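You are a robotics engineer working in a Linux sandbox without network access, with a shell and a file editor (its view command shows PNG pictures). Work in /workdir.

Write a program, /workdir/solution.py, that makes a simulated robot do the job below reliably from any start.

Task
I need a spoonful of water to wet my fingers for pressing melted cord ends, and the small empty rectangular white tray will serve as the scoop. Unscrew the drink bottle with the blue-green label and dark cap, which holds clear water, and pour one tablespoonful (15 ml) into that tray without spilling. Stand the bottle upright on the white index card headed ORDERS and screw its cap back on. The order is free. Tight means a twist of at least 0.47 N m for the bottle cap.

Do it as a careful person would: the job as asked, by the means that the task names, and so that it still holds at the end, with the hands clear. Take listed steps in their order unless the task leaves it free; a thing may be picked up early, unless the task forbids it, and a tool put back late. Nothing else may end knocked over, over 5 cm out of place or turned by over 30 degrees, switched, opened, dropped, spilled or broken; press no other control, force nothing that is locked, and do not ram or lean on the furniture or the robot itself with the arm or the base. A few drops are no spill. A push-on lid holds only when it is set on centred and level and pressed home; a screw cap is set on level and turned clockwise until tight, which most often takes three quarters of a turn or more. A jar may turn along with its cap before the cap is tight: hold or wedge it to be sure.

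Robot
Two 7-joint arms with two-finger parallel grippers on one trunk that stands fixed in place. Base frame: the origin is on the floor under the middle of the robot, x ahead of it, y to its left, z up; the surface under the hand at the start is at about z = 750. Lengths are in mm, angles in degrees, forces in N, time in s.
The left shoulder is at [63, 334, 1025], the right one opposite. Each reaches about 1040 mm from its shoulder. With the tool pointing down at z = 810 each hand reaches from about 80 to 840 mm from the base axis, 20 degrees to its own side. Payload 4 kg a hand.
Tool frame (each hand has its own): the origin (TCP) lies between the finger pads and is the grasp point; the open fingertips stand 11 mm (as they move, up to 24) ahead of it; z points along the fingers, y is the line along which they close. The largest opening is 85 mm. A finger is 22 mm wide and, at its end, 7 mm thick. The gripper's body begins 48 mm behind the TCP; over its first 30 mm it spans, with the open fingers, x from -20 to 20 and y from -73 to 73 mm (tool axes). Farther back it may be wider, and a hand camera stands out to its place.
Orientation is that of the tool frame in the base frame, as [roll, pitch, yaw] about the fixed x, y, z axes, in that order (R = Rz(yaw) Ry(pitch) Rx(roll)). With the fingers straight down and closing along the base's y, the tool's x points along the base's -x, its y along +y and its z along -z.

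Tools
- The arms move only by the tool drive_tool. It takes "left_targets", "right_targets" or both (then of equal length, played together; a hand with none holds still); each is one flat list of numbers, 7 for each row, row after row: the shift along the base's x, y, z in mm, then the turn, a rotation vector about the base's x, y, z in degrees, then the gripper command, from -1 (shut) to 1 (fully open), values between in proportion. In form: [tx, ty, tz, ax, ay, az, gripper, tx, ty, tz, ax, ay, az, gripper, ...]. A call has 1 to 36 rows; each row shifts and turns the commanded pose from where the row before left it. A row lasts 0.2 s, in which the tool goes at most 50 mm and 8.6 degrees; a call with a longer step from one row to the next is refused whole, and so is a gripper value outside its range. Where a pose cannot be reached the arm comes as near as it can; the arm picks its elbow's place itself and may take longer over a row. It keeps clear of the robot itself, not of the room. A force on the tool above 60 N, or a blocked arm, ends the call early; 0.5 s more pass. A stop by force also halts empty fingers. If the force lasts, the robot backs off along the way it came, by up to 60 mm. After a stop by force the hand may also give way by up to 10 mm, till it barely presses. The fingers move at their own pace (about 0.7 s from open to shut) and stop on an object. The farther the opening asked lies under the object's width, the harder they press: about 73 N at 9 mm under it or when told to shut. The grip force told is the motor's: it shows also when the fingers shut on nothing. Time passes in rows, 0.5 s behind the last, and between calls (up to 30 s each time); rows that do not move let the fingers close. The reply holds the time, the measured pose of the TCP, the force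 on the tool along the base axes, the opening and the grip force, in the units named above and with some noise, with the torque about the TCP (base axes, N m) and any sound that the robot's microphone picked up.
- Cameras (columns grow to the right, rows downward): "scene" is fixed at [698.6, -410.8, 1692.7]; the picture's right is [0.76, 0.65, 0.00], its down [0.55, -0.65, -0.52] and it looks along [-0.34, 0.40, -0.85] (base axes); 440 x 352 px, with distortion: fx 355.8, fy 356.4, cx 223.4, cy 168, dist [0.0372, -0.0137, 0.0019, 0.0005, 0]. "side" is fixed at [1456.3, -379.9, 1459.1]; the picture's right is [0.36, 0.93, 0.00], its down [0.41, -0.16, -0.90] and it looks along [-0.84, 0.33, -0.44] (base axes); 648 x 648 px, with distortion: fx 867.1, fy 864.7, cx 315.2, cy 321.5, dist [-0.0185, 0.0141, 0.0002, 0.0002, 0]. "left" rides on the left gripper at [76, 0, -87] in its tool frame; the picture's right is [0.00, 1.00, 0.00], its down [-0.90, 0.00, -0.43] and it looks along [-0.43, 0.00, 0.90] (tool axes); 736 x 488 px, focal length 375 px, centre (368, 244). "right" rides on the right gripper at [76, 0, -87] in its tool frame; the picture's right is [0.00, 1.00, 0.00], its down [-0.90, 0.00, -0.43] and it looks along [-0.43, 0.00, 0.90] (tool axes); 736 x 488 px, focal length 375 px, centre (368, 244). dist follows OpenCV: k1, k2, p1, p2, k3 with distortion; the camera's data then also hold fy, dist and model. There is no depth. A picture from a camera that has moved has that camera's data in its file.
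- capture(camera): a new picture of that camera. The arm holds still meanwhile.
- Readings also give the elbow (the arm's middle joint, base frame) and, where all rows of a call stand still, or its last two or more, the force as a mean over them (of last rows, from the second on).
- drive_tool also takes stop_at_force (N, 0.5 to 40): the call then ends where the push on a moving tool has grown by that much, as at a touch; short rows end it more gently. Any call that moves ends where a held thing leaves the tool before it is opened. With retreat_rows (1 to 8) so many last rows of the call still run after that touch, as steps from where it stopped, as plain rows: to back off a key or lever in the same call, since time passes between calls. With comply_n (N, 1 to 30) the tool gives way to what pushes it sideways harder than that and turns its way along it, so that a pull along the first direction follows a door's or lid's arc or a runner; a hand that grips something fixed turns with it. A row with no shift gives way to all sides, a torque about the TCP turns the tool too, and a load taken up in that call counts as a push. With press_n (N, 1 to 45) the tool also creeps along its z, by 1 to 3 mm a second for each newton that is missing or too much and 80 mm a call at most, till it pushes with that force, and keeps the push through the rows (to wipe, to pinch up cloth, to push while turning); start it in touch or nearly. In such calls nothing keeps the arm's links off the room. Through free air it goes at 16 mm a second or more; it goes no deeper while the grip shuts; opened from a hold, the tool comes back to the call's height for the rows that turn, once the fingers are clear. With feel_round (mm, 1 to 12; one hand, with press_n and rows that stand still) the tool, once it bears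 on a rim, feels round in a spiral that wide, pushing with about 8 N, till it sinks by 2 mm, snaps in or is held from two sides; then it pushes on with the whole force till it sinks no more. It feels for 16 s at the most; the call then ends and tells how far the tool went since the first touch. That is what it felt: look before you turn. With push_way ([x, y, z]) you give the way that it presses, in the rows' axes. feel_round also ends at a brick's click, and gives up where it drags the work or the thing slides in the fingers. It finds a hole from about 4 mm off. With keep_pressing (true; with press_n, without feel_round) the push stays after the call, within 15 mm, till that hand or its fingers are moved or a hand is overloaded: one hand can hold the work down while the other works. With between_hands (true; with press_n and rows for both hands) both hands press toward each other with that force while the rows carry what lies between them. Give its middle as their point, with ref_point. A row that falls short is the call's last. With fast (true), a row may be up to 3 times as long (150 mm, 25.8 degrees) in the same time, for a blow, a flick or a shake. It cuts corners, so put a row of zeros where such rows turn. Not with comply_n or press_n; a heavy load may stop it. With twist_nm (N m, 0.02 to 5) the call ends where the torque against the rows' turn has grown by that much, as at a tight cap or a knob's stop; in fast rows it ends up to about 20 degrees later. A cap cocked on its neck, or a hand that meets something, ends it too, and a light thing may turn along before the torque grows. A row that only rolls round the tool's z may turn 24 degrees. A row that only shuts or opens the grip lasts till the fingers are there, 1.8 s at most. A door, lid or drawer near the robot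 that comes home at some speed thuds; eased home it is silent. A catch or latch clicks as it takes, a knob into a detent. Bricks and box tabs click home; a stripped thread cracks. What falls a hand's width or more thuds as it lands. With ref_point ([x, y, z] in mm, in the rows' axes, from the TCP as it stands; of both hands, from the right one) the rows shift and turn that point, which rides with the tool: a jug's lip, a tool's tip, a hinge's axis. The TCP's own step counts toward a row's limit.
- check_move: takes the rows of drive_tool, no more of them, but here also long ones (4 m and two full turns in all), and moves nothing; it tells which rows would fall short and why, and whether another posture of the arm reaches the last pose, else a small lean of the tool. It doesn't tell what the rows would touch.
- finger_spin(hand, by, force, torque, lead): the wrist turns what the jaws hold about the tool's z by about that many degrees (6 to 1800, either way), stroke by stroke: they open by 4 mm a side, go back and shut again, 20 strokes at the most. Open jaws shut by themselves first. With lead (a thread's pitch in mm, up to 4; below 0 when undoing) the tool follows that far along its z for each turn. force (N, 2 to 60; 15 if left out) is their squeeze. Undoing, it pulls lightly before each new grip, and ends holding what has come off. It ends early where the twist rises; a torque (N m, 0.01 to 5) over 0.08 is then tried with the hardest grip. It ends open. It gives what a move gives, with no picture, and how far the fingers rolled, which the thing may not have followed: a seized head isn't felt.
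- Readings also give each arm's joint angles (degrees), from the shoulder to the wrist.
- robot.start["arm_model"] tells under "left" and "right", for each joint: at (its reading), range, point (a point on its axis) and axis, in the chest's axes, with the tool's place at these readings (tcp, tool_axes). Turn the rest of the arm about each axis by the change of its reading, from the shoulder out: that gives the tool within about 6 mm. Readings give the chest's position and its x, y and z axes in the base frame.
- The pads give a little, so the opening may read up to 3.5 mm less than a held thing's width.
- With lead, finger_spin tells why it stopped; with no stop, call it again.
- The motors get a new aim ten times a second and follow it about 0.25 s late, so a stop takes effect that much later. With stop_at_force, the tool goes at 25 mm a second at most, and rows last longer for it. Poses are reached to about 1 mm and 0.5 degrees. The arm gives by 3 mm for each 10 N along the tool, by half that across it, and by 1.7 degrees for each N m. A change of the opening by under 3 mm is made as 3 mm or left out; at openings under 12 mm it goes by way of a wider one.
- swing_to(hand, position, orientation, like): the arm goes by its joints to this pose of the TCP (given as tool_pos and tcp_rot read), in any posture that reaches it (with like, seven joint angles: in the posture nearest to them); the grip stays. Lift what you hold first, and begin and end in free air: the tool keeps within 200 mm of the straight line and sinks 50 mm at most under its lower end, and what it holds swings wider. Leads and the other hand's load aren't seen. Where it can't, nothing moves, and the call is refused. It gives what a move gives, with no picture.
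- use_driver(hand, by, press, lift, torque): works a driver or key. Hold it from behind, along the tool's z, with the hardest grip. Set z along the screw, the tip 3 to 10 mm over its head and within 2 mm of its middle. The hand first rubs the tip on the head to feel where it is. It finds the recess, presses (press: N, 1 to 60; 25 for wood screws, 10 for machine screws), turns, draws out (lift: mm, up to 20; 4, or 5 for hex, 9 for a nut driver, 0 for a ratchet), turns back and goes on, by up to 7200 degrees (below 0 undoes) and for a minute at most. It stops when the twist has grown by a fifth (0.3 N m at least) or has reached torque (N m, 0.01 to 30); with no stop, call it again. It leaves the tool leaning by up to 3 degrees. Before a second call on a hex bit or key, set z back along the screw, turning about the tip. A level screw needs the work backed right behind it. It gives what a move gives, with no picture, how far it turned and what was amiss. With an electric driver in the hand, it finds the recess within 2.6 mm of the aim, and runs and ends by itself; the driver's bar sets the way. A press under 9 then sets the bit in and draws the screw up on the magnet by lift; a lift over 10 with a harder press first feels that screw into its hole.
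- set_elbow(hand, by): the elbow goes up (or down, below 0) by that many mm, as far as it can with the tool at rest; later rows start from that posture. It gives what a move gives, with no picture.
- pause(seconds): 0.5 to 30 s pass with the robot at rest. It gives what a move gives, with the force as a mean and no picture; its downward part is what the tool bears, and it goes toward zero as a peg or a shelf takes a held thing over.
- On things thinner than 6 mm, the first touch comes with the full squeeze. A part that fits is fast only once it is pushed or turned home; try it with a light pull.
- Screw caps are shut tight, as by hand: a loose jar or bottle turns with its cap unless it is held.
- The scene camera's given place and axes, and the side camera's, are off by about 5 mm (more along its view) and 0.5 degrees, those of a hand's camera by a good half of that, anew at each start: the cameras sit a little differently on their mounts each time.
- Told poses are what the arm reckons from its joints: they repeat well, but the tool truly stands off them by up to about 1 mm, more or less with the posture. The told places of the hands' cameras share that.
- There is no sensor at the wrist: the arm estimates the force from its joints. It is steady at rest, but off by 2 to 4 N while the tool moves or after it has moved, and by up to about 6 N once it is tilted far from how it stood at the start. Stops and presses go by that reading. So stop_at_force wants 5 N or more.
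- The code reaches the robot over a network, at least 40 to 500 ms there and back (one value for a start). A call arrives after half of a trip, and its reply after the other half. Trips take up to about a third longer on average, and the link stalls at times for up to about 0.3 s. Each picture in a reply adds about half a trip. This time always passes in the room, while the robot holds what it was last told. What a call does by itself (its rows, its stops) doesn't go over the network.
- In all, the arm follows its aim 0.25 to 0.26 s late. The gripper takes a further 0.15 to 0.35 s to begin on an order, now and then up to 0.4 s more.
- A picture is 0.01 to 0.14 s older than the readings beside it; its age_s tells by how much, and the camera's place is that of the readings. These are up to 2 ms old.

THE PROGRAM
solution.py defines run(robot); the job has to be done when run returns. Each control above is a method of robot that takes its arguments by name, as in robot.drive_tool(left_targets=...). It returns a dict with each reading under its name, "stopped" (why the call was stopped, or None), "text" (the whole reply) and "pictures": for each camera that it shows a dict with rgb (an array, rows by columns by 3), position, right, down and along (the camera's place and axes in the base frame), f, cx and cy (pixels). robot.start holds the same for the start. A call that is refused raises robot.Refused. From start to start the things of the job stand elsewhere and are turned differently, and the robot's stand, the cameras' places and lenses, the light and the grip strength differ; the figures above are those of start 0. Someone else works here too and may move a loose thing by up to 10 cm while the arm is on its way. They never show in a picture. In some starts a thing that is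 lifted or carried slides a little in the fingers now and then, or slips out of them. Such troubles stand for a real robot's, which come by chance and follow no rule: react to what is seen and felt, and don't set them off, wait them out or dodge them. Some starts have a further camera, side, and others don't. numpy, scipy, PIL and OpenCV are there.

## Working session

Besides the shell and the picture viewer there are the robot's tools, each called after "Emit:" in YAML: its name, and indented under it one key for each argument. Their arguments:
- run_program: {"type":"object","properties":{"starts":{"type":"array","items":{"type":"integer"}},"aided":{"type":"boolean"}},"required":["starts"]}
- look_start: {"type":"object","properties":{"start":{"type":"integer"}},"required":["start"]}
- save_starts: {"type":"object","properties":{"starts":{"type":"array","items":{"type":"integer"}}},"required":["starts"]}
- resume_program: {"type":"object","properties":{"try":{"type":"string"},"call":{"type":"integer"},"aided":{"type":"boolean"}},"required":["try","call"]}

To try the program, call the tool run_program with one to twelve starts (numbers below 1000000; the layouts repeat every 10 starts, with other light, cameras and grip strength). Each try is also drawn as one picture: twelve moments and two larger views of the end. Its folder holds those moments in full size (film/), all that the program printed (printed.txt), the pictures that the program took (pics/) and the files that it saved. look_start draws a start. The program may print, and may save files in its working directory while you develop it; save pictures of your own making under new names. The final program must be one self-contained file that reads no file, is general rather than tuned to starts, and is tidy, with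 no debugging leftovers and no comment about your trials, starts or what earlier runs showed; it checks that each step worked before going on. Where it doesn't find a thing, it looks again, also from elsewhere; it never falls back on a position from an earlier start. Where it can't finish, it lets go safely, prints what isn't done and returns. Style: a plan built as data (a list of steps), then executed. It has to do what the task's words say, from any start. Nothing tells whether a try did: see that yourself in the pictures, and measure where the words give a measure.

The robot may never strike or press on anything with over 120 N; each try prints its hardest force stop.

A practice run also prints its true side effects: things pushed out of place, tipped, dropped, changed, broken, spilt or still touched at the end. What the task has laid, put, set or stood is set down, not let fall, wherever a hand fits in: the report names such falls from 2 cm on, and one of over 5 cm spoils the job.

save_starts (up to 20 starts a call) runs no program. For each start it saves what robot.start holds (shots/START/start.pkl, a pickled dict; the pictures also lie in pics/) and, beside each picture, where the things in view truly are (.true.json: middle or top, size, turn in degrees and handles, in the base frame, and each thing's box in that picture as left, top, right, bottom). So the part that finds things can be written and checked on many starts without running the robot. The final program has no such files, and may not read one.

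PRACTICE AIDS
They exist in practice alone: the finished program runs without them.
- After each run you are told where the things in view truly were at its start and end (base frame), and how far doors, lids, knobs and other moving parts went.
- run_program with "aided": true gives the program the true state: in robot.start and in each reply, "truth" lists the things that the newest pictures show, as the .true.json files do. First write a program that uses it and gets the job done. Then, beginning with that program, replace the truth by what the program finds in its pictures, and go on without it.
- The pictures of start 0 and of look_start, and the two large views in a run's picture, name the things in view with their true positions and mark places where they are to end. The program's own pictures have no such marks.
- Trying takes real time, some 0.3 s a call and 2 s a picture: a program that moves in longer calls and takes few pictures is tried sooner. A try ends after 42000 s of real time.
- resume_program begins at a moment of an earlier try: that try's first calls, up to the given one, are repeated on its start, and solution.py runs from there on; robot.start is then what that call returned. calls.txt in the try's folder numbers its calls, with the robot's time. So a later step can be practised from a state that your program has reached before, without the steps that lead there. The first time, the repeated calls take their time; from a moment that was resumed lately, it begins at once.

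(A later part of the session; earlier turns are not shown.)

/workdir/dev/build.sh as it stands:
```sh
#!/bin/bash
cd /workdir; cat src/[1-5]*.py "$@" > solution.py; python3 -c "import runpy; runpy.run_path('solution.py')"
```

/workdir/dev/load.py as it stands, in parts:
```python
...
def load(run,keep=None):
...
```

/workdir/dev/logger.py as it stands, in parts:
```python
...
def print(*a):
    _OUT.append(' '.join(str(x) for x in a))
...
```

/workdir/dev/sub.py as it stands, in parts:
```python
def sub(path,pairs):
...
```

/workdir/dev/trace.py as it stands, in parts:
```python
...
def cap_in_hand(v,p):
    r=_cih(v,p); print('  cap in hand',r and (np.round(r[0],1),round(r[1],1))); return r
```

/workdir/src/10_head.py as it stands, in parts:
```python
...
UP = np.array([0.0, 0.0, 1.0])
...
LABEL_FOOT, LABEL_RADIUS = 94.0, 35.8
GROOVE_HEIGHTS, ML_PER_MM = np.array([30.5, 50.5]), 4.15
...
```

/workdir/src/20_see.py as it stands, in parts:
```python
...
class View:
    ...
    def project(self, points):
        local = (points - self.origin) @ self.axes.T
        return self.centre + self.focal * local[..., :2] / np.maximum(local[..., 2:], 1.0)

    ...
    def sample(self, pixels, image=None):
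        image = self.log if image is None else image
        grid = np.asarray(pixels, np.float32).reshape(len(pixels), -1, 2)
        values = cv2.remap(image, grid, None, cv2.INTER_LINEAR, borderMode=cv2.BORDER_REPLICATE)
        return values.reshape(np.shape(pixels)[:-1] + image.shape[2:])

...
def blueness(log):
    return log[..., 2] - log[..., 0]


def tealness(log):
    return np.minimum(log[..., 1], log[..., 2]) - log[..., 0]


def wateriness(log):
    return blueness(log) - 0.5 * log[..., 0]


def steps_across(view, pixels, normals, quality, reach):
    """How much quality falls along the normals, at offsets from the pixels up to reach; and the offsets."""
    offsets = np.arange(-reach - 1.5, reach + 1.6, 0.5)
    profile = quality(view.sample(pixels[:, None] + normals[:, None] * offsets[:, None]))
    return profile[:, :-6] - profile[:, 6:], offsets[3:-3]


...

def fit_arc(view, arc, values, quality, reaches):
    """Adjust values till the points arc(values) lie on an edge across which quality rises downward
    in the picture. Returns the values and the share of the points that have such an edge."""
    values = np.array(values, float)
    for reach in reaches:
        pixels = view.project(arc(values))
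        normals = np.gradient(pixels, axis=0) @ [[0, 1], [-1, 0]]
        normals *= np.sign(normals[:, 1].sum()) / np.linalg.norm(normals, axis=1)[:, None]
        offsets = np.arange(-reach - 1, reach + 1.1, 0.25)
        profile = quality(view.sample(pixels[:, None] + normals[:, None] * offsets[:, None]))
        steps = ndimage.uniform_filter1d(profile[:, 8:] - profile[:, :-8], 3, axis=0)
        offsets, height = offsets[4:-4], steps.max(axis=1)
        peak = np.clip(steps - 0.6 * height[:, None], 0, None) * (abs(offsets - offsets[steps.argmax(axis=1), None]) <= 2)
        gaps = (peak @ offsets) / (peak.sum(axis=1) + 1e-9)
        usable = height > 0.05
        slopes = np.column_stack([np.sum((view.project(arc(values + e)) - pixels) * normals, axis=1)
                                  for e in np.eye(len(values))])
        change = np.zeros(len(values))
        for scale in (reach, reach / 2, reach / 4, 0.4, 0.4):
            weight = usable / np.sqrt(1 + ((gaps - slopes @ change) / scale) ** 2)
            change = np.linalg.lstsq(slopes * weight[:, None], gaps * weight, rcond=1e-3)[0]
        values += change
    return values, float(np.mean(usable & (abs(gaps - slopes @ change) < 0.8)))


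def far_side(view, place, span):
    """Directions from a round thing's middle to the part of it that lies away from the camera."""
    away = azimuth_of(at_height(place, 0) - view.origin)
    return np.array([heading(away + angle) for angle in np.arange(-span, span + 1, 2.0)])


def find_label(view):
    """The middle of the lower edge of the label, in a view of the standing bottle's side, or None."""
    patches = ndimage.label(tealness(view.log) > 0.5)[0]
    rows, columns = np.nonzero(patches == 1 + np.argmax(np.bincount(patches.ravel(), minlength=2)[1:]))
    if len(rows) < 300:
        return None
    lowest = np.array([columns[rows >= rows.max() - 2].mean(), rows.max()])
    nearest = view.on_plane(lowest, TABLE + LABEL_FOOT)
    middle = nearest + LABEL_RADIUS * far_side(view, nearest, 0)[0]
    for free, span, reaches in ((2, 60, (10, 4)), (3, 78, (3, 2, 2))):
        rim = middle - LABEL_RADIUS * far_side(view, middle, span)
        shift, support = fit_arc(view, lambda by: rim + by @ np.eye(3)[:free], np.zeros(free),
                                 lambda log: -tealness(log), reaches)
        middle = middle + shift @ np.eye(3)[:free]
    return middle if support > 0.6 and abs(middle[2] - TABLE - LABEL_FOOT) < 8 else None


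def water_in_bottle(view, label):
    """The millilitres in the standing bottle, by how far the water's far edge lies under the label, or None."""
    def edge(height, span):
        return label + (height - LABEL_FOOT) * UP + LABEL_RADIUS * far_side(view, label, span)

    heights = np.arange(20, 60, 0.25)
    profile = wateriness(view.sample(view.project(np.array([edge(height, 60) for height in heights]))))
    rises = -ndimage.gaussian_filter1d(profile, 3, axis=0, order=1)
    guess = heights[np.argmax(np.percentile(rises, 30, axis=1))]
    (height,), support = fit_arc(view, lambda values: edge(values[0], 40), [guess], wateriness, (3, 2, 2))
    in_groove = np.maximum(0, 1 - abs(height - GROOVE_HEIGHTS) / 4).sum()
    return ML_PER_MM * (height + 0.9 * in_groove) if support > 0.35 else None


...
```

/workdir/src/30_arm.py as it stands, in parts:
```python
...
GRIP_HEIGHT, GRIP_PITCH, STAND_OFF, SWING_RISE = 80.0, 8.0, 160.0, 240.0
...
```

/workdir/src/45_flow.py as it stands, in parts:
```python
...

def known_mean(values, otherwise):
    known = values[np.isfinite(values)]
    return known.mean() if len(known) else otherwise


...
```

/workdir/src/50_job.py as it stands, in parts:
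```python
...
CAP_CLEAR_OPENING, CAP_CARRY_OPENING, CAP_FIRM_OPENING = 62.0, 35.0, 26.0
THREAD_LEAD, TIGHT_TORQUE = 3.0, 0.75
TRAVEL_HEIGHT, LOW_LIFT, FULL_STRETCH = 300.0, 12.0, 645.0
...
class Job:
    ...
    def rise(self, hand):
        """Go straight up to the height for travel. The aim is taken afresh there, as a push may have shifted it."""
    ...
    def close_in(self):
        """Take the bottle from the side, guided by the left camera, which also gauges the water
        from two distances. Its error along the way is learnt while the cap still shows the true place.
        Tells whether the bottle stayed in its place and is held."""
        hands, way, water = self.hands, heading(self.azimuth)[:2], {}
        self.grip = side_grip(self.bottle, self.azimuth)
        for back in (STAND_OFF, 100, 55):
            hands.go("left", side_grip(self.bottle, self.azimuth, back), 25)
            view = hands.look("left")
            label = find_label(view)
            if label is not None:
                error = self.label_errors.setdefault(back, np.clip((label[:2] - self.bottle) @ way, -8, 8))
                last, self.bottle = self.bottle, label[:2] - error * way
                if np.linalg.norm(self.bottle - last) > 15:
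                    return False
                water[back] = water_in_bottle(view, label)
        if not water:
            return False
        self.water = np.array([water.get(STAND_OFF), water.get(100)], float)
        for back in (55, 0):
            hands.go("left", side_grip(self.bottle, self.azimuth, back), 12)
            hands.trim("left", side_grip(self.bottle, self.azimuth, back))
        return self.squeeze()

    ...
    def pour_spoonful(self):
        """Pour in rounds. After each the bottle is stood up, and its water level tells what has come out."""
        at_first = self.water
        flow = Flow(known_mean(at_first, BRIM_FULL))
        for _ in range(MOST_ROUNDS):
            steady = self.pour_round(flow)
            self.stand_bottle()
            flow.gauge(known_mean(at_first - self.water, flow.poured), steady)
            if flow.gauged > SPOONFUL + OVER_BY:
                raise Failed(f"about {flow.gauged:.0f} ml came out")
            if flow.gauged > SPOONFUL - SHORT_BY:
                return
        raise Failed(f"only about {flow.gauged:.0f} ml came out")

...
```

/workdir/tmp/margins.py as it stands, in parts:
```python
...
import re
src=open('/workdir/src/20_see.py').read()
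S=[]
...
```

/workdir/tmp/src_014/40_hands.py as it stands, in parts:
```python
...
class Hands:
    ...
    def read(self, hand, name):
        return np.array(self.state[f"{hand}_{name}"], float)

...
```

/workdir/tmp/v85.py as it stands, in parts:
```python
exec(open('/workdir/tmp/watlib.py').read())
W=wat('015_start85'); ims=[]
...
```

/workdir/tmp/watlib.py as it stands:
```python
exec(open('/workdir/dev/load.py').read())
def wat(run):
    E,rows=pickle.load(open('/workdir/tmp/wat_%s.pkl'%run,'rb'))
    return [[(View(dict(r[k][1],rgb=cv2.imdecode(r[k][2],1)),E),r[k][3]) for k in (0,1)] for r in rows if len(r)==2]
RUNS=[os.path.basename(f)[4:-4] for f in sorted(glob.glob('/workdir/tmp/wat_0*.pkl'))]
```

View /workdir/tmp/a.png

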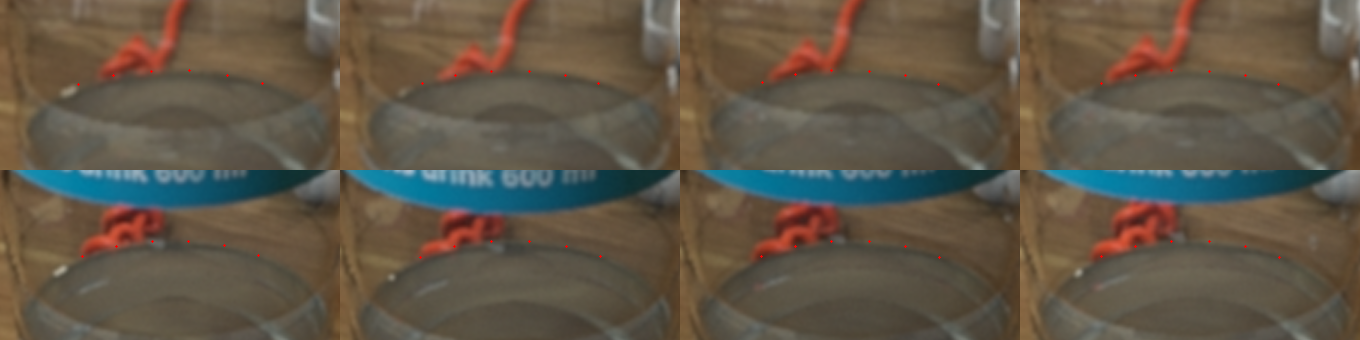

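```bash
cd /workdir && cat > tmp/wat2.py <<'E'
exec(open('/workdir/tmp/watlib.py').read())
def fit_arc2(view, arc, values, rise, reaches, even=0):
    values = np.array(values, float)
    for reach in reaches:
        pixels = view.project(arc(values))
        normals = np.gradient(pixels, axis=0) @ [[0, 1], [-1, 0]]
        normals *= np.sign(normals[:, 1].sum()) / np.linalg.norm(normals, axis=1)[:, None]
        offsets = np.arange(-reach - 1, reach + 1.1, 0.25)
        profile = view.sample(pixels[:, None] + normals[:, None] * offsets[:, None])
        steps = rise(ndimage.uniform_filter1d(profile[:, 8:] - profile[:, :-8], 3, axis=0))
        offsets, height = offsets[4:-4], steps.max(axis=1)
        peak = np.clip(steps - 0.6 * height[:, None], 0, None) * (abs(offsets - offsets[steps.argmax(axis=1), None]) <= 2)
        gaps = (peak @ offsets) / (peak.sum(axis=1) + 1e-9)
        usable = height > 0.05
        slopes = np.column_stack([np.sum((view.project(arc(values + e)) - pixels) * normals, axis=1) for e in np.eye(len(values))])
        change = np.zeros(len(values))
        for scale in (reach, reach / 2, reach / 4, 0.4, 0.4):
            weight = usable / np.sqrt(1 + ((gaps - slopes @ change) / scale) ** 2)
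            change = np.linalg.lstsq(slopes * weight[:, None], gaps * weight, rcond=1e-3)[0]
        values += change
    return values, float(np.mean(usable & (abs(gaps - slopes @ change) < 0.8)))
def water2(view,label,rise,span):
    def edge(height, span): return label + (height - LABEL_FOOT) * UP + LABEL_RADIUS * far_side(view, label, span)
    heights = np.arange(20, 60, 0.25)
    profile = view.sample(view.project(np.array([edge(height, 60) for height in heights])))
    rises = rise(-ndimage.gaussian_filter1d(profile, 3, axis=0, order=1))
    sc=np.percentile(rises, 30, axis=1); guess = heights[np.argmax(sc)]
    (height,), support = fit_arc2(view, lambda values: edge(values[0], span), [guess], rise, (3, 2, 2))
    return ML_PER_MM*(height+0.9*np.maximum(0, 1 - abs(height - GROOVE_HEIGHTS) / 4).sum()),support,sc.max()/sc[abs(heights-guess)>2.5].max()
W={r:wat(r) for r in RUNS}
P=lambda x:np.maximum(x,0)
V={'old':wateriness,'rect':lambda d:P(blueness(d))+0.5*P(-d[...,0]),'max':lambda d:np.maximum(blueness(d),-0.5*d[...,0]),'hyp':lambda d:np.hypot(P(blueness(d)),0.5*P(-d[...,0])),'rect.3':lambda d:P(blueness(d))+0.3*P(-d[...,0]),'max3':lambda d:np.maximum(np.maximum(blueness(d),-0.5*d[...,0]),wateriness(d))}
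for name,f in V.items():
  for span in (40,56):
    dd=[];sup=[];rat=[];fin=[];dry=[]
    for run,rows in W.items():
        a=np.array([[water2(v,l,f,span) for v,l in r] for r in rows]); sup+=list(a[...,1].ravel()); rat+=list(a[...,2].ravel())
        d=a[0,:,0]-a[1:,:,0]; dd+=list(d[:,0]-d[:,1])
        if run[:3]=='014': dry+=list(d.mean(1))
        elif len(d) and run[-2:]!='87': fin.append(round(float(d[-1].mean()),1))
    print(name,span,'d1-d2 rms %.2f max %.1f'%(np.sqrt(np.mean(np.square(dd))),np.max(np.abs(dd))),'dry rms %.2f'%np.sqrt(np.mean(np.square(dry))),'sup',np.sort(sup)[:3].round(2),'ratio',np.sort(rat)[:2].round(1),fin)
E
python3 tmp/wat2.py
```

```text
old 40 d1-d2 rms 8.20 max 61.6 dry rms 0.61 sup [0.1  0.41 0.51] ratio [1.7 2.1] [13.1, 15.0, 16.7, 15.3, 14.2, 15.7, 14.2, 15.1, 14.5, 15.1, 13.6, 14.5, 14.3, 13.7, 46.5]
old 56 d1-d2 rms 8.38 max 62.9 dry rms 0.72 sup [0.21 0.46 0.53] ratio [1.7 2.1] [12.7, 15.0, 16.7, 15.3, 14.4, 15.9, 13.6, 15.1, 14.4, 15.1, 13.7, 14.6, 14.3, 13.8, 47.2]
rect 40 d1-d2 rms 0.84 max 2.8 dry rms 0.61 sup [0.68 0.76 0.76] ratio [2.9 3.2] [13.3, 15.0, 16.7, 15.3, 14.2, 15.7, 13.6, 15.1, 14.5, 15.1, 13.6, 14.5, 14.3, 13.7, 15.9]
rect 56 d1-d2 rms 0.89 max 2.8 dry rms 0.69 sup [0.54 0.54 0.63] ratio [2.9 3.2] [13.0, 15.1, 16.7, 15.6, 14.4, 15.9, 13.4, 15.1, 14.4, 15.2, 13.7, 14.8, 14.4, 13.8, 15.8]
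max 40 d1-d2 rms 1.12 max 3.3 dry rms 0.61 sup [0.59 0.68 0.71] ratio [2.4 2.6] [13.1, 14.5, 17.7, 16.4, 14.3, 14.7, 13.6, 15.1, 14.3, 15.3, 13.5, 14.3, 14.0, 13.4, 15.7]
max 56 d1-d2 rms 1.14 max 3.3 dry rms 0.61 sup [0.47 0.56 0.6 ] ratio [2.4 2.6] [12.9, 15.0, 17.8, 17.0, 14.7, 15.0, 13.4, 15.1, 14.1, 15.2, 13.8, 14.6, 14.2, 13.5, 15.8]
hyp 40 d1-d2 rms 0.97 max 3.1 dry rms 0.59 sup [0.68 0.68 0.73] ratio [2.5 2.7] [13.2, 14.7, 17.1, 16.0, 14.3, 15.4, 13.6, 15.1, 14.4, 15.2, 13.5, 14.4, 14.2, 13.6, 15.8]
hyp 56 d1-d2 rms 0.99 max 3.2 dry rms 0.62 sup [0.51 0.58 0.61] ratio [2.5 2.7] [13.0, 15.0, 17.1, 16.4, 14.6, 15.6, 13.4, 15.1, 14.4, 15.1, 13.7, 14.8, 14.4, 13.8, 15.8]
rect.3 40 d1-d2 rms 0.96 max 3.1 dry rms 0.61 sup [0.63 0.66 0.73] ratio [2.7 2.9] [13.1, 14.8, 17.0, 15.7, 14.3, 15.5, 13.6, 14.9, 14.5, 15.2, 13.6, 14.5, 14.2, 13.6, 15.8]
rect.3 56 d1-d2 rms 1.02 max 3.2 dry rms 0.62 sup [0.49 0.58 0.58] ratio [2.7 2.9] [13.1, 15.0, 16.9, 16.0, 14.6, 15.7, 13.4, 14.9, 14.5, 15.1, 13.7, 14.8, 14.3, 13.9, 15.8]
max3 40 d1-d2 rms 0.84 max 2.8 dry rms 0.61 sup [0.68 0.76 0.76] ratio [2.9 3.2] [13.3, 15.0, 16.7, 15.3, 14.2, 15.7, 13.6, 15.1, 14.5, 15.1, 13.6, 14.5, 14.3, 13.7, 15.9]
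max3 56 d1-d2 rms 0.89 max 2.8 dry rms 0.69 sup [0.54 0.54 0.63] ratio [2.9 3.2] [13.0, 15.1, 16.7, 15.6, 14.4, 15.9, 13.4, 15.1, 14.4, 15.2, 13.7, 14.8, 14.4, 13.8, 15.8]
```

```bash
cd /workdir && python3 - <<'E'
import sys; sys.path.insert(0,'/workdir/dev')
from sub import sub
sub('/workdir/src/20_see.py',[
('''def wateriness(log):
    return blueness(log) - 0.5 * log[..., 0]''','''def water_marks(log):
    """Water is bluer than wood behind it, and darker than white things."""
    return np.stack([blueness(log), -0.5 * log[..., 0]], axis=-1)'''),
('''def fit_arc(view, arc, values, quality, reaches):
    """Adjust values till the points arc(values) lie on an edge across which quality rises downward
    in the picture.''','''def fit_arc(view, arc, values, marks, reaches):
    """Adjust values till the points arc(values) lie on an edge across which any of the marks rises downward
    in the picture.'''),
('''        profile = quality(view.sample(pixels[:, None] + normals[:, None] * offsets[:, None]))
        steps = ndimage.uniform_filter1d(profile[:, 8:] - profile[:, :-8], 3, axis=0)''',
'''        profile = marks(view.sample(pixels[:, None] + normals[:, None] * offsets[:, None]))
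        steps = ndimage.uniform_filter1d(profile[:, 8:] - profile[:, :-8], 3, axis=0).clip(0).sum(axis=-1)'''),
('lambda log: -tealness(log), reaches)','lambda log: -tealness(log)[..., None], reaches)'),
('profile = wateriness(','profile = water_marks('),
('rises = -ndimage.gaussian_filter1d(profile, 3, axis=0, order=1)','rises = ndimage.gaussian_filter1d(-profile, 3, axis=0, order=1).clip(0).sum(axis=-1)'),
('[guess], wateriness, (3, 2, 2))','[guess], water_marks, (3, 2, 2))'),
('if support > 0.35 else None','if support > 0.4 else None'),
])
sub('/workdir/src/45_flow.py',[('def known_mean','def known_median'),('known.mean() if','np.median(known) if')])
sub('/workdir/src/50_job.py',[('known_mean','known_median'),
('THREAD_LEAD, TIGHT_TORQUE','GAUGE_BACKS, LAST_LOOK_BACK = (STAND_OFF, 130.0, 100.0), 55.0\nTHREAD_LEAD, TIGHT_TORQUE'),
('from two distances.','from several distances.'),
('for back in (STAND_OFF, 100, 55):','for back in (*GAUGE_BACKS, LAST_LOOK_BACK):'),
('np.array([water.get(STAND_OFF), water.get(100)], float)','np.array([water.get(back) for back in GAUGE_BACKS], float)'),
('for back in (55, 0):','for back in (LAST_LOOK_BACK, 0):'),
])
E
python3 - <<'E'
exec(open('/workdir/tmp/watlib.py').read())
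for run in ('015_start89','015_start80','015_start85'):
    print([[(round(water_in_bottle(v,find_label(v)),1),round(float(np.abs(find_label(v)-l).max()),2)) for v,l in r] for r in wat(run)])
E
cat dev/cal.py
```

```text
[[(np.float64(174.5), 0.0), (np.float64(175.5), 0.0)], [(np.float64(158.6), 0.0), (np.float64(159.6), 0.0)]]
[[(np.float64(190.0), 0.0), (np.float64(192.2), 0.0)], [(np.float64(176.0), 0.0), (np.float64(178.9), 0.0)]]
[[(np.float64(193.5), 0.0), (np.float64(194.2), 0.0)], [(np.float64(190.3), 0.0), (np.float64(193.8), 0.0)], [(np.float64(179.5), 0.0), (np.float64(182.5), 0.0)], [(np.float64(178.0), 0.0), (np.float64(180.5), 0.0)]]

def _dump(self):
    H=self.hands; mark('final')
    t=self.locate('right','tray',find_tray,self.tray); opts=[]
    for k in range(4):
        az=t[2]+90*k; d=(60 if k%2==0 else 42.5)-1
        for flip in (90,-90):
            P=(at_height(t,30)-d*heading(az),tool_axes(az+flip,90)); q=H.arms['right'].posture(P)
            if q is None: continue
            path=[(P[0]+UP*(25+110*s)+60*s*heading(az)*0,turn(np.cross(UP,heading(az))*105*s)@P[1]) for s in smooth(24)]
            opts.append((H.arms['right'].track(path[::3],q)-0.1*abs(q[6]),P,path,q))
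    _,P,path,q=max(opts,key=lambda o:o[0])
    H.opening['right']=30; H.swing('right',(P[0]+UP*200,P[1]),q); H.go('right',P,20); H.grip('right',0); H.shift('right',UP*25,8)
    print('dump',H.follow('right',path+[path[-1]]*12)); mark('dumped'); H.look('right')
PLAN.append(('dump',_dump,Job.unscrew))
```

```bash
cd /workdir && python3 - <<'E'
import pickle,glob,numpy as np
hits=[]
for d in sorted(glob.glob('/workdir/runs/0*_*')):
    try: C=pickle.load(open(d+'/calls.pkl','rb'))
    except Exception: continue
    last={}
    for n,name,k,o in C:
        T={}
        for t in o.get('truth',[]) or []:
            if 'centre' in t: T.setdefault(t['name'],[]).append(np.array(t['centre']))
        for nm,cs in T.items():
            if any(w in nm for w in('bottle','tray','paracord','shaker lid')) or len(cs)>1: continue
            if nm in last and 12<np.linalg.norm(cs[0][:2]-last[nm][:2])<130: hits.append((d[-11:],n,nm))
            last[nm]=cs[0]
print(hits[:20])
E
dev/build.sh dev/cal.py dev/trace.py dev/logger.py
```

```text
[('013_start77', 335, 'index card'), ('013_start77', 442, 'index card')]
```

Emit:
run_program:
  starts: [90,91,92,93,94,95,97,99]
  aided: true

```text
start 90: the program ran to its end; ended at 534 s after 198 calls; force stops 0; side effects: bead tray tipped; spilled 15 ml or g; bead tray was pushed out of place; bead tray is still touched; something was spilt; picture: runs/016_start90/film.png
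truly, at the start (base frame, mm): sports drink bottle middle [522.0, -91.0, 852.0], turned 133.0 degrees; bead tray middle [499.0, -247.0, 759.0], turned -153.0 degrees; index card middle [421.0, 361.0, 751.0], turned -162.0 degrees; bottle cap middle [522.0, -91.0, 950.0], turned 133.0 degrees
truly, at the end (base frame, mm): sports drink bottle middle [421.0, 359.0, 854.0], turned -170.0 degrees; bead tray middle [532.0, -311.0, 881.0], turned -153.0 degrees; index card middle [421.0, 361.0, 751.0], turned -162.0 degrees; bottle cap middle [421.0, 359.0, 952.0], turned 82.0 degrees; paracord middle [653.0, -365.0, 753.0]; beaded sleeve middle [724.0, -301.0, 758.0], turned 130.0 degrees; paracord offcut middle [571.0, -506.0, 752.0]; right sunglasses arm middle [761.0, -144.0, 773.0], turned to 0.0 degrees (shut 0.0, open 90.0); candle lid middle [800.0, -450.0, 791.0], turned -90.0 degrees; candle tin middle [800.0, -450.0, 771.0], turned -90.0 degrees; left sunglasses arm middle [746.0, -24.0, 773.0], turned to -0.0 degrees (shut 0.0, open 82.0); sunglasses middle [820.0, -74.0, 771.0], turned -82.0 degrees; paracord offcut middle [566.0, 476.0, 752.0]; bottle cap middle [902.0, -140.0, 950.0], turned -80.0 degrees; sports drink bottle middle [902.0, -140.0, 852.0], turned -80.0 degrees; bead middle [800.0, -555.0, 755.0], turned -90.0 degrees
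truly, parts that move: pepper dial turns from 0 (shut) to 90 (open) degrees: 90 at the start, 90 to 90 on the way, 90 at the end; salt dial turns from 0 (shut) to 90 (open) degrees: 0 at the start, 0 to 0 on the way, 0 at the end; right sunglasses arm turns from 0 (shut) to 90 (open) degrees: 0 at the start, 0 to 0 on the way, 0 at the end; left sunglasses arm turns from 0 (shut) to 82 (open) degrees: -0 at the start, -0 to -0 on the way, -0 at the end; gas lever slides from 0 (shut) to 3 (open) mm: -0 at the start, -0 to -0 on the way, -0 at the end; spark wheel turns from 0 (shut) to 360 (open) degrees: 0 at the start, 0 to 0 on the way, 0 at the end

start 91: the program ran to its end; ended at 456 s after 173 calls; force stops 0; side effects: bead tray tipped; spilled 14 ml or g; bead tray was pushed out of place; bead tray is still touched; something was spilt; picture: runs/016_start91/film.png
truly, at the start (base frame, mm): sports drink bottle middle [520.0, 50.0, 852.0], turned -57.0 degrees; bead tray middle [332.0, -115.0, 759.0], turned 159.0 degrees; index card middle [452.0, 343.0, 751.0], turned -115.0 degrees; bottle cap middle [520.0, 50.0, 950.0], turned -57.0 degrees; paracord middle [630.0, 53.0, 753.0]; shaker lid middle [706.0, 98.0, 831.0], turned -70.0 degrees; salt dial middle [707.0, 98.0, 830.0], turned to 0.0 degrees (shut 0.0, open 90.0); shaker lid middle [677.0, 135.0, 831.0], turned -52.0 degrees; pepper dial middle [676.0, 136.0, 830.0], turned to 90.0 degrees (shut 0.0, open 90.0)
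truly, at the end (base frame, mm): sports drink bottle middle [451.0, 344.0, 854.0], turned -32.0 degrees; bead tray middle [245.0, -81.0, 864.0], turned -21.0 degrees; index card middle [452.0, 343.0, 751.0], turned -115.0 degrees; bottle cap middle [451.0, 344.0, 952.0], turned -122.0 degrees; paracord offcut middle [566.0, 426.0, 752.0]; paracord middle [630.0, 53.0, 753.0]
truly, parts that move: salt dial turns from 0 (shut) to 90 (open) degrees: 0 at the start, 0 to 0 on the way, 0 at the end; pepper dial turns from 0 (shut) to 90 (open) degrees: 90 at the start, 90 to 90 on the way, 90 at the end; left sunglasses arm turns from 0 (shut) to 82 (open) degrees: -0 at the start, -0 to -0 on the way, -0 at the end; right sunglasses arm turns from 0 (shut) to 90 (open) degrees: 0 at the start, 0 to 0 on the way, 0 at the end; spark wheel turns from 0 (shut) to 360 (open) degrees: 0 at the start, 0 to 0 on the way, 0 at the end

start 92: the program ran to its end; ended at 473 s after 202 calls; force stops 0; side effects: bead tray tipped; spilled 16 ml or g; bead tray was pushed out of place; bead tray is still touched; something was spilt; picture: runs/016_start92/film.png
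truly, at the start (base frame, mm): sports drink bottle middle [501.0, 56.0, 852.0], turned 73.0 degrees; bead tray middle [423.0, -96.0, 759.0], turned 31.0 degrees; index card middle [416.0, 293.0, 751.0], turned -145.0 degrees; bottle cap middle [501.0, 56.0, 950.0], turned 73.0 degrees; shaker lid middle [627.0, 185.0, 831.0], turned -52.0 degrees; pepper dial middle [626.0, 186.0, 830.0], turned to 90.0 degrees (shut 0.0, open 90.0)
truly, at the end (base frame, mm): sports drink bottle middle [417.0, 293.0, 854.0], turned 111.0 degrees; bead tray middle [461.0, -157.0, 881.0], turned 32.0 degrees; index card middle [416.0, 293.0, 751.0], turned -145.0 degrees; bottle cap middle [417.0, 293.0, 952.0], turned 7.0 degrees; right sunglasses arm middle [711.0, -144.0, 773.0], turned to 0.0 degrees (shut 0.0, open 90.0); left sunglasses arm middle [696.0, -24.0, 773.0], turned to -0.0 degrees (shut 0.0, open 82.0); paracord middle [580.0, 103.0, 753.0]; beaded sleeve middle [674.0, -301.0, 758.0], turned 130.0 degrees; paracord middle [603.0, -365.0, 753.0]; shaker lid middle [656.0, 148.0, 831.0], turned -70.0 degrees; salt dial middle [657.0, 148.0, 830.0], turned to 0.0 degrees (shut 0.0, open 90.0); sunglasses middle [770.0, -74.0, 771.0], turned -82.0 degrees; salt shaker middle [656.0, 148.0, 791.0], turned -70.0 degrees; shaker lid middle [627.0, 185.0, 831.0], turned -52.0 degrees; pepper dial middle [626.0, 186.0, 830.0], turned to 90.0 degrees (shut 0.0, open 90.0); pepper shaker middle [627.0, 185.0, 791.0], turned -52.0 degrees
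truly, parts that move: pepper dial turns from 0 (shut) to 90 (open) degrees: 90 at the start, 90 to 90 on the way, 90 at the end; salt dial turns from 0 (shut) to 90 (open) degrees: 0 at the start, 0 to 0 on the way, 0 at the end; right sunglasses arm turns from 0 (shut) to 90 (open) degrees: 0 at the start, 0 to 0 on the way, 0 at the end; left sunglasses arm turns from 0 (shut) to 82 (open) degrees: -0 at the start, -0 to -0 on the way, -0 at the end; gas lever slides from 0 (shut) to 3 (open) mm: -0 at the start, -0 to -0 on the way, -0 at the end; spark wheel turns from 0 (shut) to 360 (open) degrees: 0 at the start, 0 to 0 on the way, 0 at the end

start 93: the program ran to its end; ended at 442 s after 197 calls; force stops 0; side effects: spilled 5 ml or g; bead tray was pushed out of place; bead tray is still touched; something was spilt; picture: runs/016_start93/film.png
truly, at the start (base frame, mm): sports drink bottle middle [490.0, -19.0, 852.0], turned 40.0 degrees; bead tray middle [295.0, -270.0, 759.0], turned 64.0 degrees; index card middle [370.0, 280.0, 751.0], turned -89.0 degrees; bottle cap middle [490.0, -19.0, 950.0], turned 40.0 degrees; shaker lid middle [627.0, 185.0, 831.0], turned -52.0 degrees; pepper dial middle [626.0, 186.0, 830.0], turned to 90.0 degrees (shut 0.0, open 90.0); shaker lid middle [656.0, 148.0, 831.0], turned -70.0 degrees; salt dial middle [657.0, 148.0, 830.0], turned to 0.0 degrees (shut 0.0, open 90.0); pepper shaker middle [627.0, 185.0, 791.0], turned -52.0 degrees; paracord middle [580.0, 103.0, 753.0]; salt shaker middle [656.0, 148.0, 791.0], turned -70.0 degrees; left sunglasses arm middle [696.0, -24.0, 773.0], turned to -0.0 degrees (shut 0.0, open 82.0)
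truly, at the end (base frame, mm): sports drink bottle middle [371.0, 280.0, 854.0], turned 82.0 degrees; bead tray middle [300.0, -273.0, 790.0], turned 64.0 degrees; index card middle [370.0, 279.0, 751.0], turned -89.0 degrees; bottle cap middle [371.0, 280.0, 952.0], turned -14.0 degrees; paracord middle [603.0, -365.0, 753.0]; paracord offcut middle [521.0, -506.0, 752.0]; beaded sleeve middle [674.0, -301.0, 758.0], turned 130.0 degrees
truly, parts that move: pepper dial turns from 0 (shut) to 90 (open) degrees: 90 at the start, 90 to 90 on the way, 90 at the end; salt dial turns from 0 (shut) to 90 (open) degrees: 0 at the start, 0 to 0 on the way, 0 at the end; left sunglasses arm turns from 0 (shut) to 82 (open) degrees: -0 at the start, -0 to -0 on the way, -0 at the end; right sunglasses arm turns from 0 (shut) to 90 (open) degrees: 0 at the start, 0 to 0 on the way, 0 at the end; gas lever slides from 0 (shut) to 3 (open) mm: -0 at the start, -0 to -0 on the way, -0 at the end; spark wheel turns from 0 (shut) to 360 (open) degrees: 0 at the start, 0 to 0 on the way, 0 at the end

start 94: the program ran to its end; ended at 588 s after 255 calls; force stops 0; side effects: bead tray tipped; spilled 23 ml or g; bead tray was pushed out of place; bead tray is still touched; something was spilt; picture: runs/016_start94/film.png
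truly, at the start (base frame, mm): sports drink bottle middle [532.0, -56.0, 852.0], turned -63.0 degrees; bead tray middle [515.0, -226.0, 759.0], turned -42.0 degrees; index card middle [367.0, 30.0, 751.0], turned -113.0 degrees; bottle cap middle [532.0, -56.0, 950.0], turned -63.0 degrees
truly, at the end (base frame, mm): sports drink bottle middle [370.0, 28.0, 854.0], turned -68.0 degrees; bead tray middle [584.0, -291.0, 864.0], turned 135.0 degrees; index card middle [367.0, 30.0, 751.0], turned -113.0 degrees; paracord middle [653.0, -415.0, 753.0]; beaded sleeve middle [724.0, -351.0, 758.0], turned 130.0 degrees; lighter middle [729.0, -347.0, 758.0], turned 130.0 degrees; spark wheel middle [755.0, -322.0, 758.0], turned to 0.0 degrees (shut 0.0, open 360.0); right sunglasses arm middle [761.0, -194.0, 773.0], turned to 0.0 degrees (shut 0.0, open 90.0); left sunglasses arm middle [746.0, -74.0, 773.0], turned to -0.0 degrees (shut 0.0, open 82.0); paracord offcut middle [571.0, -556.0, 752.0]; bottle cap middle [370.0, 28.0, 952.0], turned -164.0 degrees; candle lid middle [800.0, -500.0, 791.0], turned -90.0 degrees; paracord middle [630.0, 53.0, 753.0]; candle tin middle [800.0, -500.0, 771.0], turned -90.0 degrees; shaker lid middle [706.0, 98.0, 831.0], turned -70.0 degrees; salt dial middle [707.0, 98.0, 830.0], turned to 0.0 degrees (shut 0.0, open 90.0)
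truly, parts that move: pepper dial turns from 0 (shut) to 90 (open) degrees: 90 at the start, 90 to 90 on the way, 90 at the end; salt dial turns from 0 (shut) to 90 (open) degrees: 0 at the start, 0 to 0 on the way, 0 at the end; left sunglasses arm turns from 0 (shut) to 82 (open) degrees: -0 at the start, -0 to -0 on the way, -0 at the end; right sunglasses arm turns from 0 (shut) to 90 (open) degrees: 0 at the start, 0 to 0 on the way, 0 at the end; gas lever slides from 0 (shut) to 3 (open) mm: -0 at the start, -0 to -0 on the way, -0 at the end; spark wheel turns from 0 (shut) to 360 (open) degrees: 0 at the start, 0 to 0 on the way, 0 at the end

start 95: the program ran to its end; ended at 489 s after 175 calls; force stops 0; side effects: bead tray tipped; spilled 13 ml or g; bead tray was pushed out of place; bead tray is still touched; something was spilt; picture: runs/016_start95/film.png
truly, at the start (base frame, mm): sports drink bottle middle [511.0, -101.0, 852.0], turned -177.0 degrees; bead tray middle [468.0, -304.0, 759.0], turned -166.0 degrees; index card middle [420.0, 321.0, 751.0], turned 84.0 degrees; bottle cap middle [511.0, -101.0, 950.0], turned -177.0 degrees; shaker lid middle [626.0, 136.0, 831.0], turned -52.0 degrees; pepper dial middle [626.0, 136.0, 830.0], turned to 90.0 degrees (shut 0.0, open 90.0); shaker lid middle [656.0, 98.0, 831.0], turned -70.0 degrees; salt dial middle [657.0, 98.0, 830.0], turned to 0.0 degrees (shut 0.0, open 90.0); pepper shaker middle [626.0, 136.0, 791.0], turned -52.0 degrees; salt shaker middle [656.0, 98.0, 791.0], turned -70.0 degrees; paracord middle [580.0, 53.0, 753.0]; paracord middle [603.0, -415.0, 753.0]
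truly, at the end (base frame, mm): sports drink bottle middle [420.0, 320.0, 854.0], turned -133.0 degrees; bead tray middle [485.0, -375.0, 881.0], turned -167.0 degrees; index card middle [420.0, 321.0, 751.0], turned 85.0 degrees; bottle cap middle [420.0, 320.0, 952.0], turned 133.0 degrees; paracord middle [603.0, -415.0, 753.0]; beaded sleeve middle [675.0, -351.0, 758.0], turned 130.0 degrees; paracord offcut middle [521.0, -556.0, 752.0]; right sunglasses arm middle [711.0, -194.0, 773.0], turned to 0.0 degrees (shut 0.0, open 90.0); left sunglasses arm middle [696.0, -73.0, 773.0], turned to -0.0 degrees (shut 0.0, open 82.0); paracord offcut middle [516.0, 426.0, 752.0]; sunglasses middle [770.0, -124.0, 771.0], turned -82.0 degrees; bottle cap middle [852.0, -189.0, 950.0], turned -80.0 degrees; sports drink bottle middle [852.0, -189.0, 852.0], turned -80.0 degrees; paracord middle [580.0, 53.0, 753.0]
truly, parts that move: pepper dial turns from 0 (shut) to 90 (open) degrees: 90 at the start, 90 to 90 on the way, 90 at the end; salt dial turns from 0 (shut) to 90 (open) degrees: 0 at the start, 0 to 0 on the way, 0 at the end; left sunglasses arm turns from 0 (shut) to 82 (open) degrees: -0 at the start, -0 to -0 on the way, -0 at the end; right sunglasses arm turns from 0 (shut) to 90 (open) degrees: 0 at the start, 0 to 0 on the way, 0 at the end; gas lever slides from 0 (shut) to 3 (open) mm: -0 at the start, -0 to -0 on the way, -0 at the end; spark wheel turns from 0 (shut) to 360 (open) degrees: 0 at the start, 0 to 0 on the way, 0 at the end

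start 97: the program ran to its end; ended at 570 s after 250 calls; force stops 0; side effects: none; picture: runs/016_start97/film.png
truly, at the start (base frame, mm): sports drink bottle middle [540.0, 141.0, 852.0], turned 52.0 degrees; bead tray middle [378.0, 26.0, 759.0], turned 139.0 degrees; index card middle [415.0, 443.0, 751.0], turned -133.0 degrees; bottle cap middle [540.0, 141.0, 950.0], turned 52.0 degrees
truly, at the end (base frame, mm): sports drink bottle middle [414.0, 442.0, 854.0], turned 110.0 degrees; bead tray middle [378.0, 25.0, 759.0], turned 139.0 degrees; index card middle [415.0, 443.0, 751.0], turned -133.0 degrees; bottle cap middle [414.0, 442.0, 952.0], turned 6.0 degrees; paracord middle [630.0, 153.0, 753.0]; left sunglasses arm middle [746.0, 26.0, 773.0], turned to -0.0 degrees (shut 0.0, open 82.0); salt shaker middle [706.0, 198.0, 791.0], turned -70.0 degrees; shaker lid middle [706.0, 198.0, 831.0], turned -70.0 degrees; salt dial middle [707.0, 198.0, 830.0], turned to 0.0 degrees (shut 0.0, open 90.0); pepper shaker middle [677.0, 235.0, 791.0], turned -52.0 degrees; pepper dial middle [676.0, 236.0, 830.0], turned to 90.0 degrees (shut 0.0, open 90.0); shaker lid middle [677.0, 235.0, 831.0], turned -52.0 degrees; paracord middle [653.0, -315.0, 753.0]; paracord offcut middle [566.0, 526.0, 752.0]
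truly, parts that move: pepper dial turns from 0 (shut) to 90 (open) degrees: 90 at the start, 90 to 90 on the way, 90 at the end; salt dial turns from 0 (shut) to 90 (open) degrees: 0 at the start, 0 to 0 on the way, 0 at the end; left sunglasses arm turns from 0 (shut) to 82 (open) degrees: -0 at the start, -0 to -0 on the way, -0 at the end; right sunglasses arm turns from 0 (shut) to 90 (open) degrees: 0 at the start, 0 to 0 on the way, 0 at the end; green plunger slides from 0 (shut) to 4 (open) mm: -0 at the start, -0 to -0 on the way, -0 at the end

start 99: the program ran to its end; ended at 397 s after 166 calls; force stops 0; side effects: bead tray tipped; spilled 14 ml or g; bead tray was pushed out of place; bead tray is still touched; blue drink is still touched; something was spilt; picture: runs/016_start99/film.png
truly, at the start (base frame, mm): sports drink bottle middle [494.0, 22.0, 852.0], turned 161.0 degrees; bead tray middle [474.0, -124.0, 759.0], turned 72.0 degrees; index card middle [286.0, 25.0, 751.0], turned 105.0 degrees; bottle cap middle [494.0, 22.0, 950.0], turned 161.0 degrees
truly, at the end (base frame, mm): sports drink bottle middle [284.0, 25.0, 854.0], turned 140.0 degrees; bead tray middle [542.0, -146.0, 881.0], turned 72.0 degrees; index card middle [286.0, 25.0, 751.0], turned 105.0 degrees; right sunglasses arm middle [711.0, -144.0, 773.0], turned to 0.0 degrees (shut 0.0, open 90.0); left sunglasses arm middle [696.0, -24.0, 773.0], turned to -0.0 degrees (shut 0.0, open 82.0); beaded sleeve middle [674.0, -301.0, 758.0], turned 130.0 degrees; lighter middle [679.0, -297.0, 758.0], turned 130.0 degrees; spark wheel middle [705.0, -272.0, 758.0], turned to 0.0 degrees (shut 0.0, open 360.0); bottle cap middle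 [284.0, 25.0, 952.0], turned 54.0 degrees; paracord middle [603.0, -365.0, 753.0]; paracord middle [580.0, 103.0, 753.0]; sunglasses middle [770.0, -74.0, 771.0], turned -82.0 degrees; shaker lid middle [656.0, 148.0, 831.0], turned -70.0 degrees; salt dial middle [657.0, 148.0, 830.0], turned to 0.0 degrees (shut 0.0, open 90.0); bottle cap middle [852.0, -140.0, 950.0], turned -80.0 degrees; salt shaker middle [656.0, 148.0, 791.0], turned -70.0 degrees
truly, parts that move: pepper dial turns from 0 (shut) to 90 (open) degrees: 90 at the start, 90 to 90 on the way, 90 at the end; salt dial turns from 0 (shut) to 90 (open) degrees: 0 at the start, 0 to 0 on the way, 0 at the end; right sunglasses arm turns from 0 (shut) to 90 (open) degrees: 0 at the start, 0 to 0 on the way, 0 at the end; left sunglasses arm turns from 0 (shut) to 82 (open) degrees: -0 at the start, -0 to -0 on the way, -0 at the end; gas lever slides from 0 (shut) to 3 (open) mm: -0 at the start, -0 to -0 on the way, -0 at the end; spark wheel turns from 0 (shut) to 360 (open) degrees: 0 at the start, 0 to 0 on the way, 0 at the end
```

```bash
cd /workdir
for s in 90 91 92 93 95 97 99; do echo == $s $(grep -E "GAUGE|cap in hand|seat_cap|spin 900|Not done|slid True|^carry |dump " runs/016_start$s/out.txt | sed -e 's/| bottle.*//' -e 's/the twist at the wrist rose to the torque asked for/tight/' -e 's/onset off.*//' -e 's/cap in hand//' -e 's/array//' -e 's/np.float64//' -e 's/strokes.*//'| tr '\n' ';'); done; cut -c1-110 runs/016_start94/out.txt
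```

```text
== 90 slid True 29/0.52 20/0.29;GAUGE 0.1 (reckoned 0.0) steady False ; slid True -33/0.53 -27/0.57;GAUGE 15.0 (reckoned 14.1) steady False ; (([-1.6, 0.4, 25.1]), (-0.0)); (([-1.9, -0.3, 24.6]), (-0.0)); (([-1.9, 0. , 25. ]), (-0.0));seat_cap t=383 -> True ;spin 900 tight | 264.0 ;carry t=497 -> ;dump None;_dump t=533 -> ;
== 91 GAUGE 14.5 (reckoned 14.3) steady True ; (([-0.8, 0.3, 24. ]), (-0.0)); (([-0.9, -0.2, 23.8]), (-0.0)); (([-0.4, 0.1, 23.7]), (-0.0));seat_cap t=318 -> True ;spin 900 tight | 259.0 ;carry t=423 -> ;dump None;_dump t=456 -> ;
== 92 GAUGE 11.9 (reckoned 14.8) steady True ;GAUGE 14.2 (reckoned 19.0) steady True ; (([ 0.1, -0. , 23.4]), (-0.0)); (([ 0.1, 0.5, 22.6]), (-0.0)); (([ 0.3, 0.3, 22.6]), (-0.0));seat_cap t=346 -> True ;spin 900 tight | 245.0 ;carry t=439 -> ;dump None;_dump t=473 -> ;
== 93 GAUGE 14.2 (reckoned 15.0) steady True ; (([-2.1, -1.2, 26.9]), (-0.0)); (([-2. , -1.2, 27.2]), (-0.0)); (([-1.9, -1.1, 27.1]), (-0.0));seat_cap t=302 -> True ;spin 900 tight | 254.0 ;carry t=393 -> ;carry t=415 -> ;dump it fell short;_dump t=441 -> ;
== 95 GAUGE 14.9 (reckoned 14.3) steady True ; (([-0.8, -0.4, 24.7]), (-0.0)); (([-1.3, -0.4, 24.9]), (-0.0)); (([-1.2, -0.3, 24.7]), (-0.0));seat_cap t=322 -> True ;spin 900 tight | 263.0 ;carry t=454 -> ;dump None;_dump t=488 -> ;
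== 97 slid True 12/0.48 10/0.43;GAUGE -0.1 (reckoned 0.0) steady False ; slid True 13/0.27 26/0.34;GAUGE 0.3 (reckoned 0.0) steady False ;GAUGE 14.5 (reckoned 14.7) steady True ; (([-0.2, 0.4, 23.1]), (-0.0)); (([-0.4, 1.1, 22.5]), (-0.0)); (([-0.4, 1.1, 22.6]), (-0.0));seat_cap t=443 -> True ;spin 900 tight | 259.0 ;carry t=544 -> ;Not done: dump: the right hand did not get to [424. -13. 805.]: stopped in row 7 (right hand): the held thing left the tool; the commanded pose is now the measured one;
== 99 GAUGE 14.4 (reckoned 15.1) steady True ; (([-0.9, -0.8, 24.6]), (-0.0)); (([-1. , -0.8, 25.5]), (-0.0)); (([ 0.1, -0.9, 24.3]), (-0.0));seat_cap t=277 -> True ;spin 900 tight | 245.0 ;carry t=362 -> ;dump None;_dump t=397 -> ;
survey t=129 ->  | bottle [533.6 -55.7] L 85.1/0 R 85.1/0
squeeze t=168 -> True | bottle [530.6 -56.7] L 64.2/26 R 85.1/0
water [164. 165. 167.]
close_in t=168 -> True | bottle [530.6 -56.7] L 64.2/26 R 85.1/0
take_bottle t=168 ->  | bottle [532.  -56.9] L 64.2/26 R 85.1/0
bring_within_reach t=168 ->  | bottle [532.  -56.9] L 64.2/26 R 85.1/0
reach_for_cap t=174 -> True | bottle [531.9 -56.9] L 64.2/26 R 62.3/0
spin -720 it has come off its thread and is still held | -380.0 strokes: 3 z 219.60000000000002
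unscrew t=202 ->  | bottle [531.9 -56.9] L 64.2/25 R 40.7/65
lay_cap_down t=231 ->  | bottle [531.9 -56.9] L 64.2/25 R 62.3/0
watch_tray t=245 ->  | bottle [531.9 -56.9] L 64.2/26 R 62.3/0
  slid False 0/0.80 0/0.77
  sip 91.27 exp 1.5
  slid False 0/0.79 0/0.77
  saw 0.05 seen 0.6 poured 0.9
  sip 91.88 exp 3.4
  slid False 0/0.80 0/0.77
  saw 0.33 seen 3.9 poured 3.9
  sip 92.20 exp 7.8
  slid False 0/0.80 0/0.77
  saw 0.51 seen 6.7 poured 7.0
  sip 92.39 exp 11.0
  slid False 0/0.80 0/0.77
  saw 0.76 seen 11.8 poured 11.8
  sip 92.23 exp 13.8
  slid False 0/0.80 0/0.78
  saw 0.81 seen 13.3 poured 13.8
pour_round t=278 -> True | bottle [531.9 -56.9] L 64.2/26 R 62.3/0
squeeze t=318 -> True | bottle [529.2 -58.7] L 64.2/25 R 62.3/0
water [150.2 152.2 154.4]
close_in t=318 -> True | bottle [529.2 -58.7] L 64.2/25 R 62.3/0
GAUGE 12.8 (reckoned 13.8) steady True onset off 0.16
watch_tray t=318 ->  | bottle [529.2 -58.7] L 64.2/25 R 62.3/0
  slid False 0/0.80 0/0.76
  sip 92.01 exp 14.7
  slid True 7/0.19 -35/0.26
pour_round t=333 -> False | bottle [529.2 -58.7] L 64.2/25 R 62.3/0
squeeze t=371 -> True | bottle [528.  -57.2] L 64.2/25 R 62.3/0
water [140.9 142.9 144.5]
close_in t=371 -> True | bottle [528.  -57.2] L 64.2/25 R 62.3/0
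GAUGE 22.5 (reckoned 14.7) steady False onset off 0.16
Not done: pour a tablespoonful into the tray: about 22 ml came out
stand_bottle t=371 ->  | bottle [528.  -57.2] L 64.2/25 R 62.3/0
  cap in hand (array([ 0.5, -0.3, 22.1]), np.float64(-0.0))
pick_up_cap t=397 ->  | bottle [529.5 -57.9] L 64.2/26 R 40.7/68
  cap in hand (array([-0. ,  0.5, 19.1]), np.float64(-0.0))
  cap in hand (array([ 0. ,  0.3, 19.1]), np.float64(-0.0))
seat_cap t=425 -> True | bottle [533.9 -57.9] L 64.2/25 R 40.3/68
set_cap_on t=428 ->  | bottle [533.9 -57.9] L 64.2/25 R 61.9/0
reach_for_cap t=438 -> True | bottle [528.5 -58.3] L 64.2/25 R 61.9/0
spin 900 the twist at the wrist rose to the torque asked for | 263.0 strokes: 4 z 208.60000000000002
screw_on t=471 ->  | bottle [528.5 -58.3] L 65.0/27 R 62.3/0
reach_for_cap t=513 -> True | bottle [525.7 -54.6] L 61.9/0 R 62.3/0
carry t=527 ->  | bottle [367.2  31.8] L 62.3/0 R 62.3/0
reach_for_cap t=541 -> True | bottle [341.1   7. ] L 62.3/0 R 62.3/0
carry t=550 ->  | bottle [367.3  29.4] L 62.3/0 R 62.3/0
carry_to_card t=556 ->  | bottle [368.1  29.7] L 62.3/0 R 62.3/0
clear_right_hand t=557 ->  | bottle [368.1  29.7] L 62.3/0 R 62.3/0
clear_left_hand t=560 ->  | bottle [368.1  29.7] L 62.3/0 R 62.3/0
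dump None
_dump t=588 ->  | bottle [368.1  29.7] L 62.3/0 R 2.7/62
```

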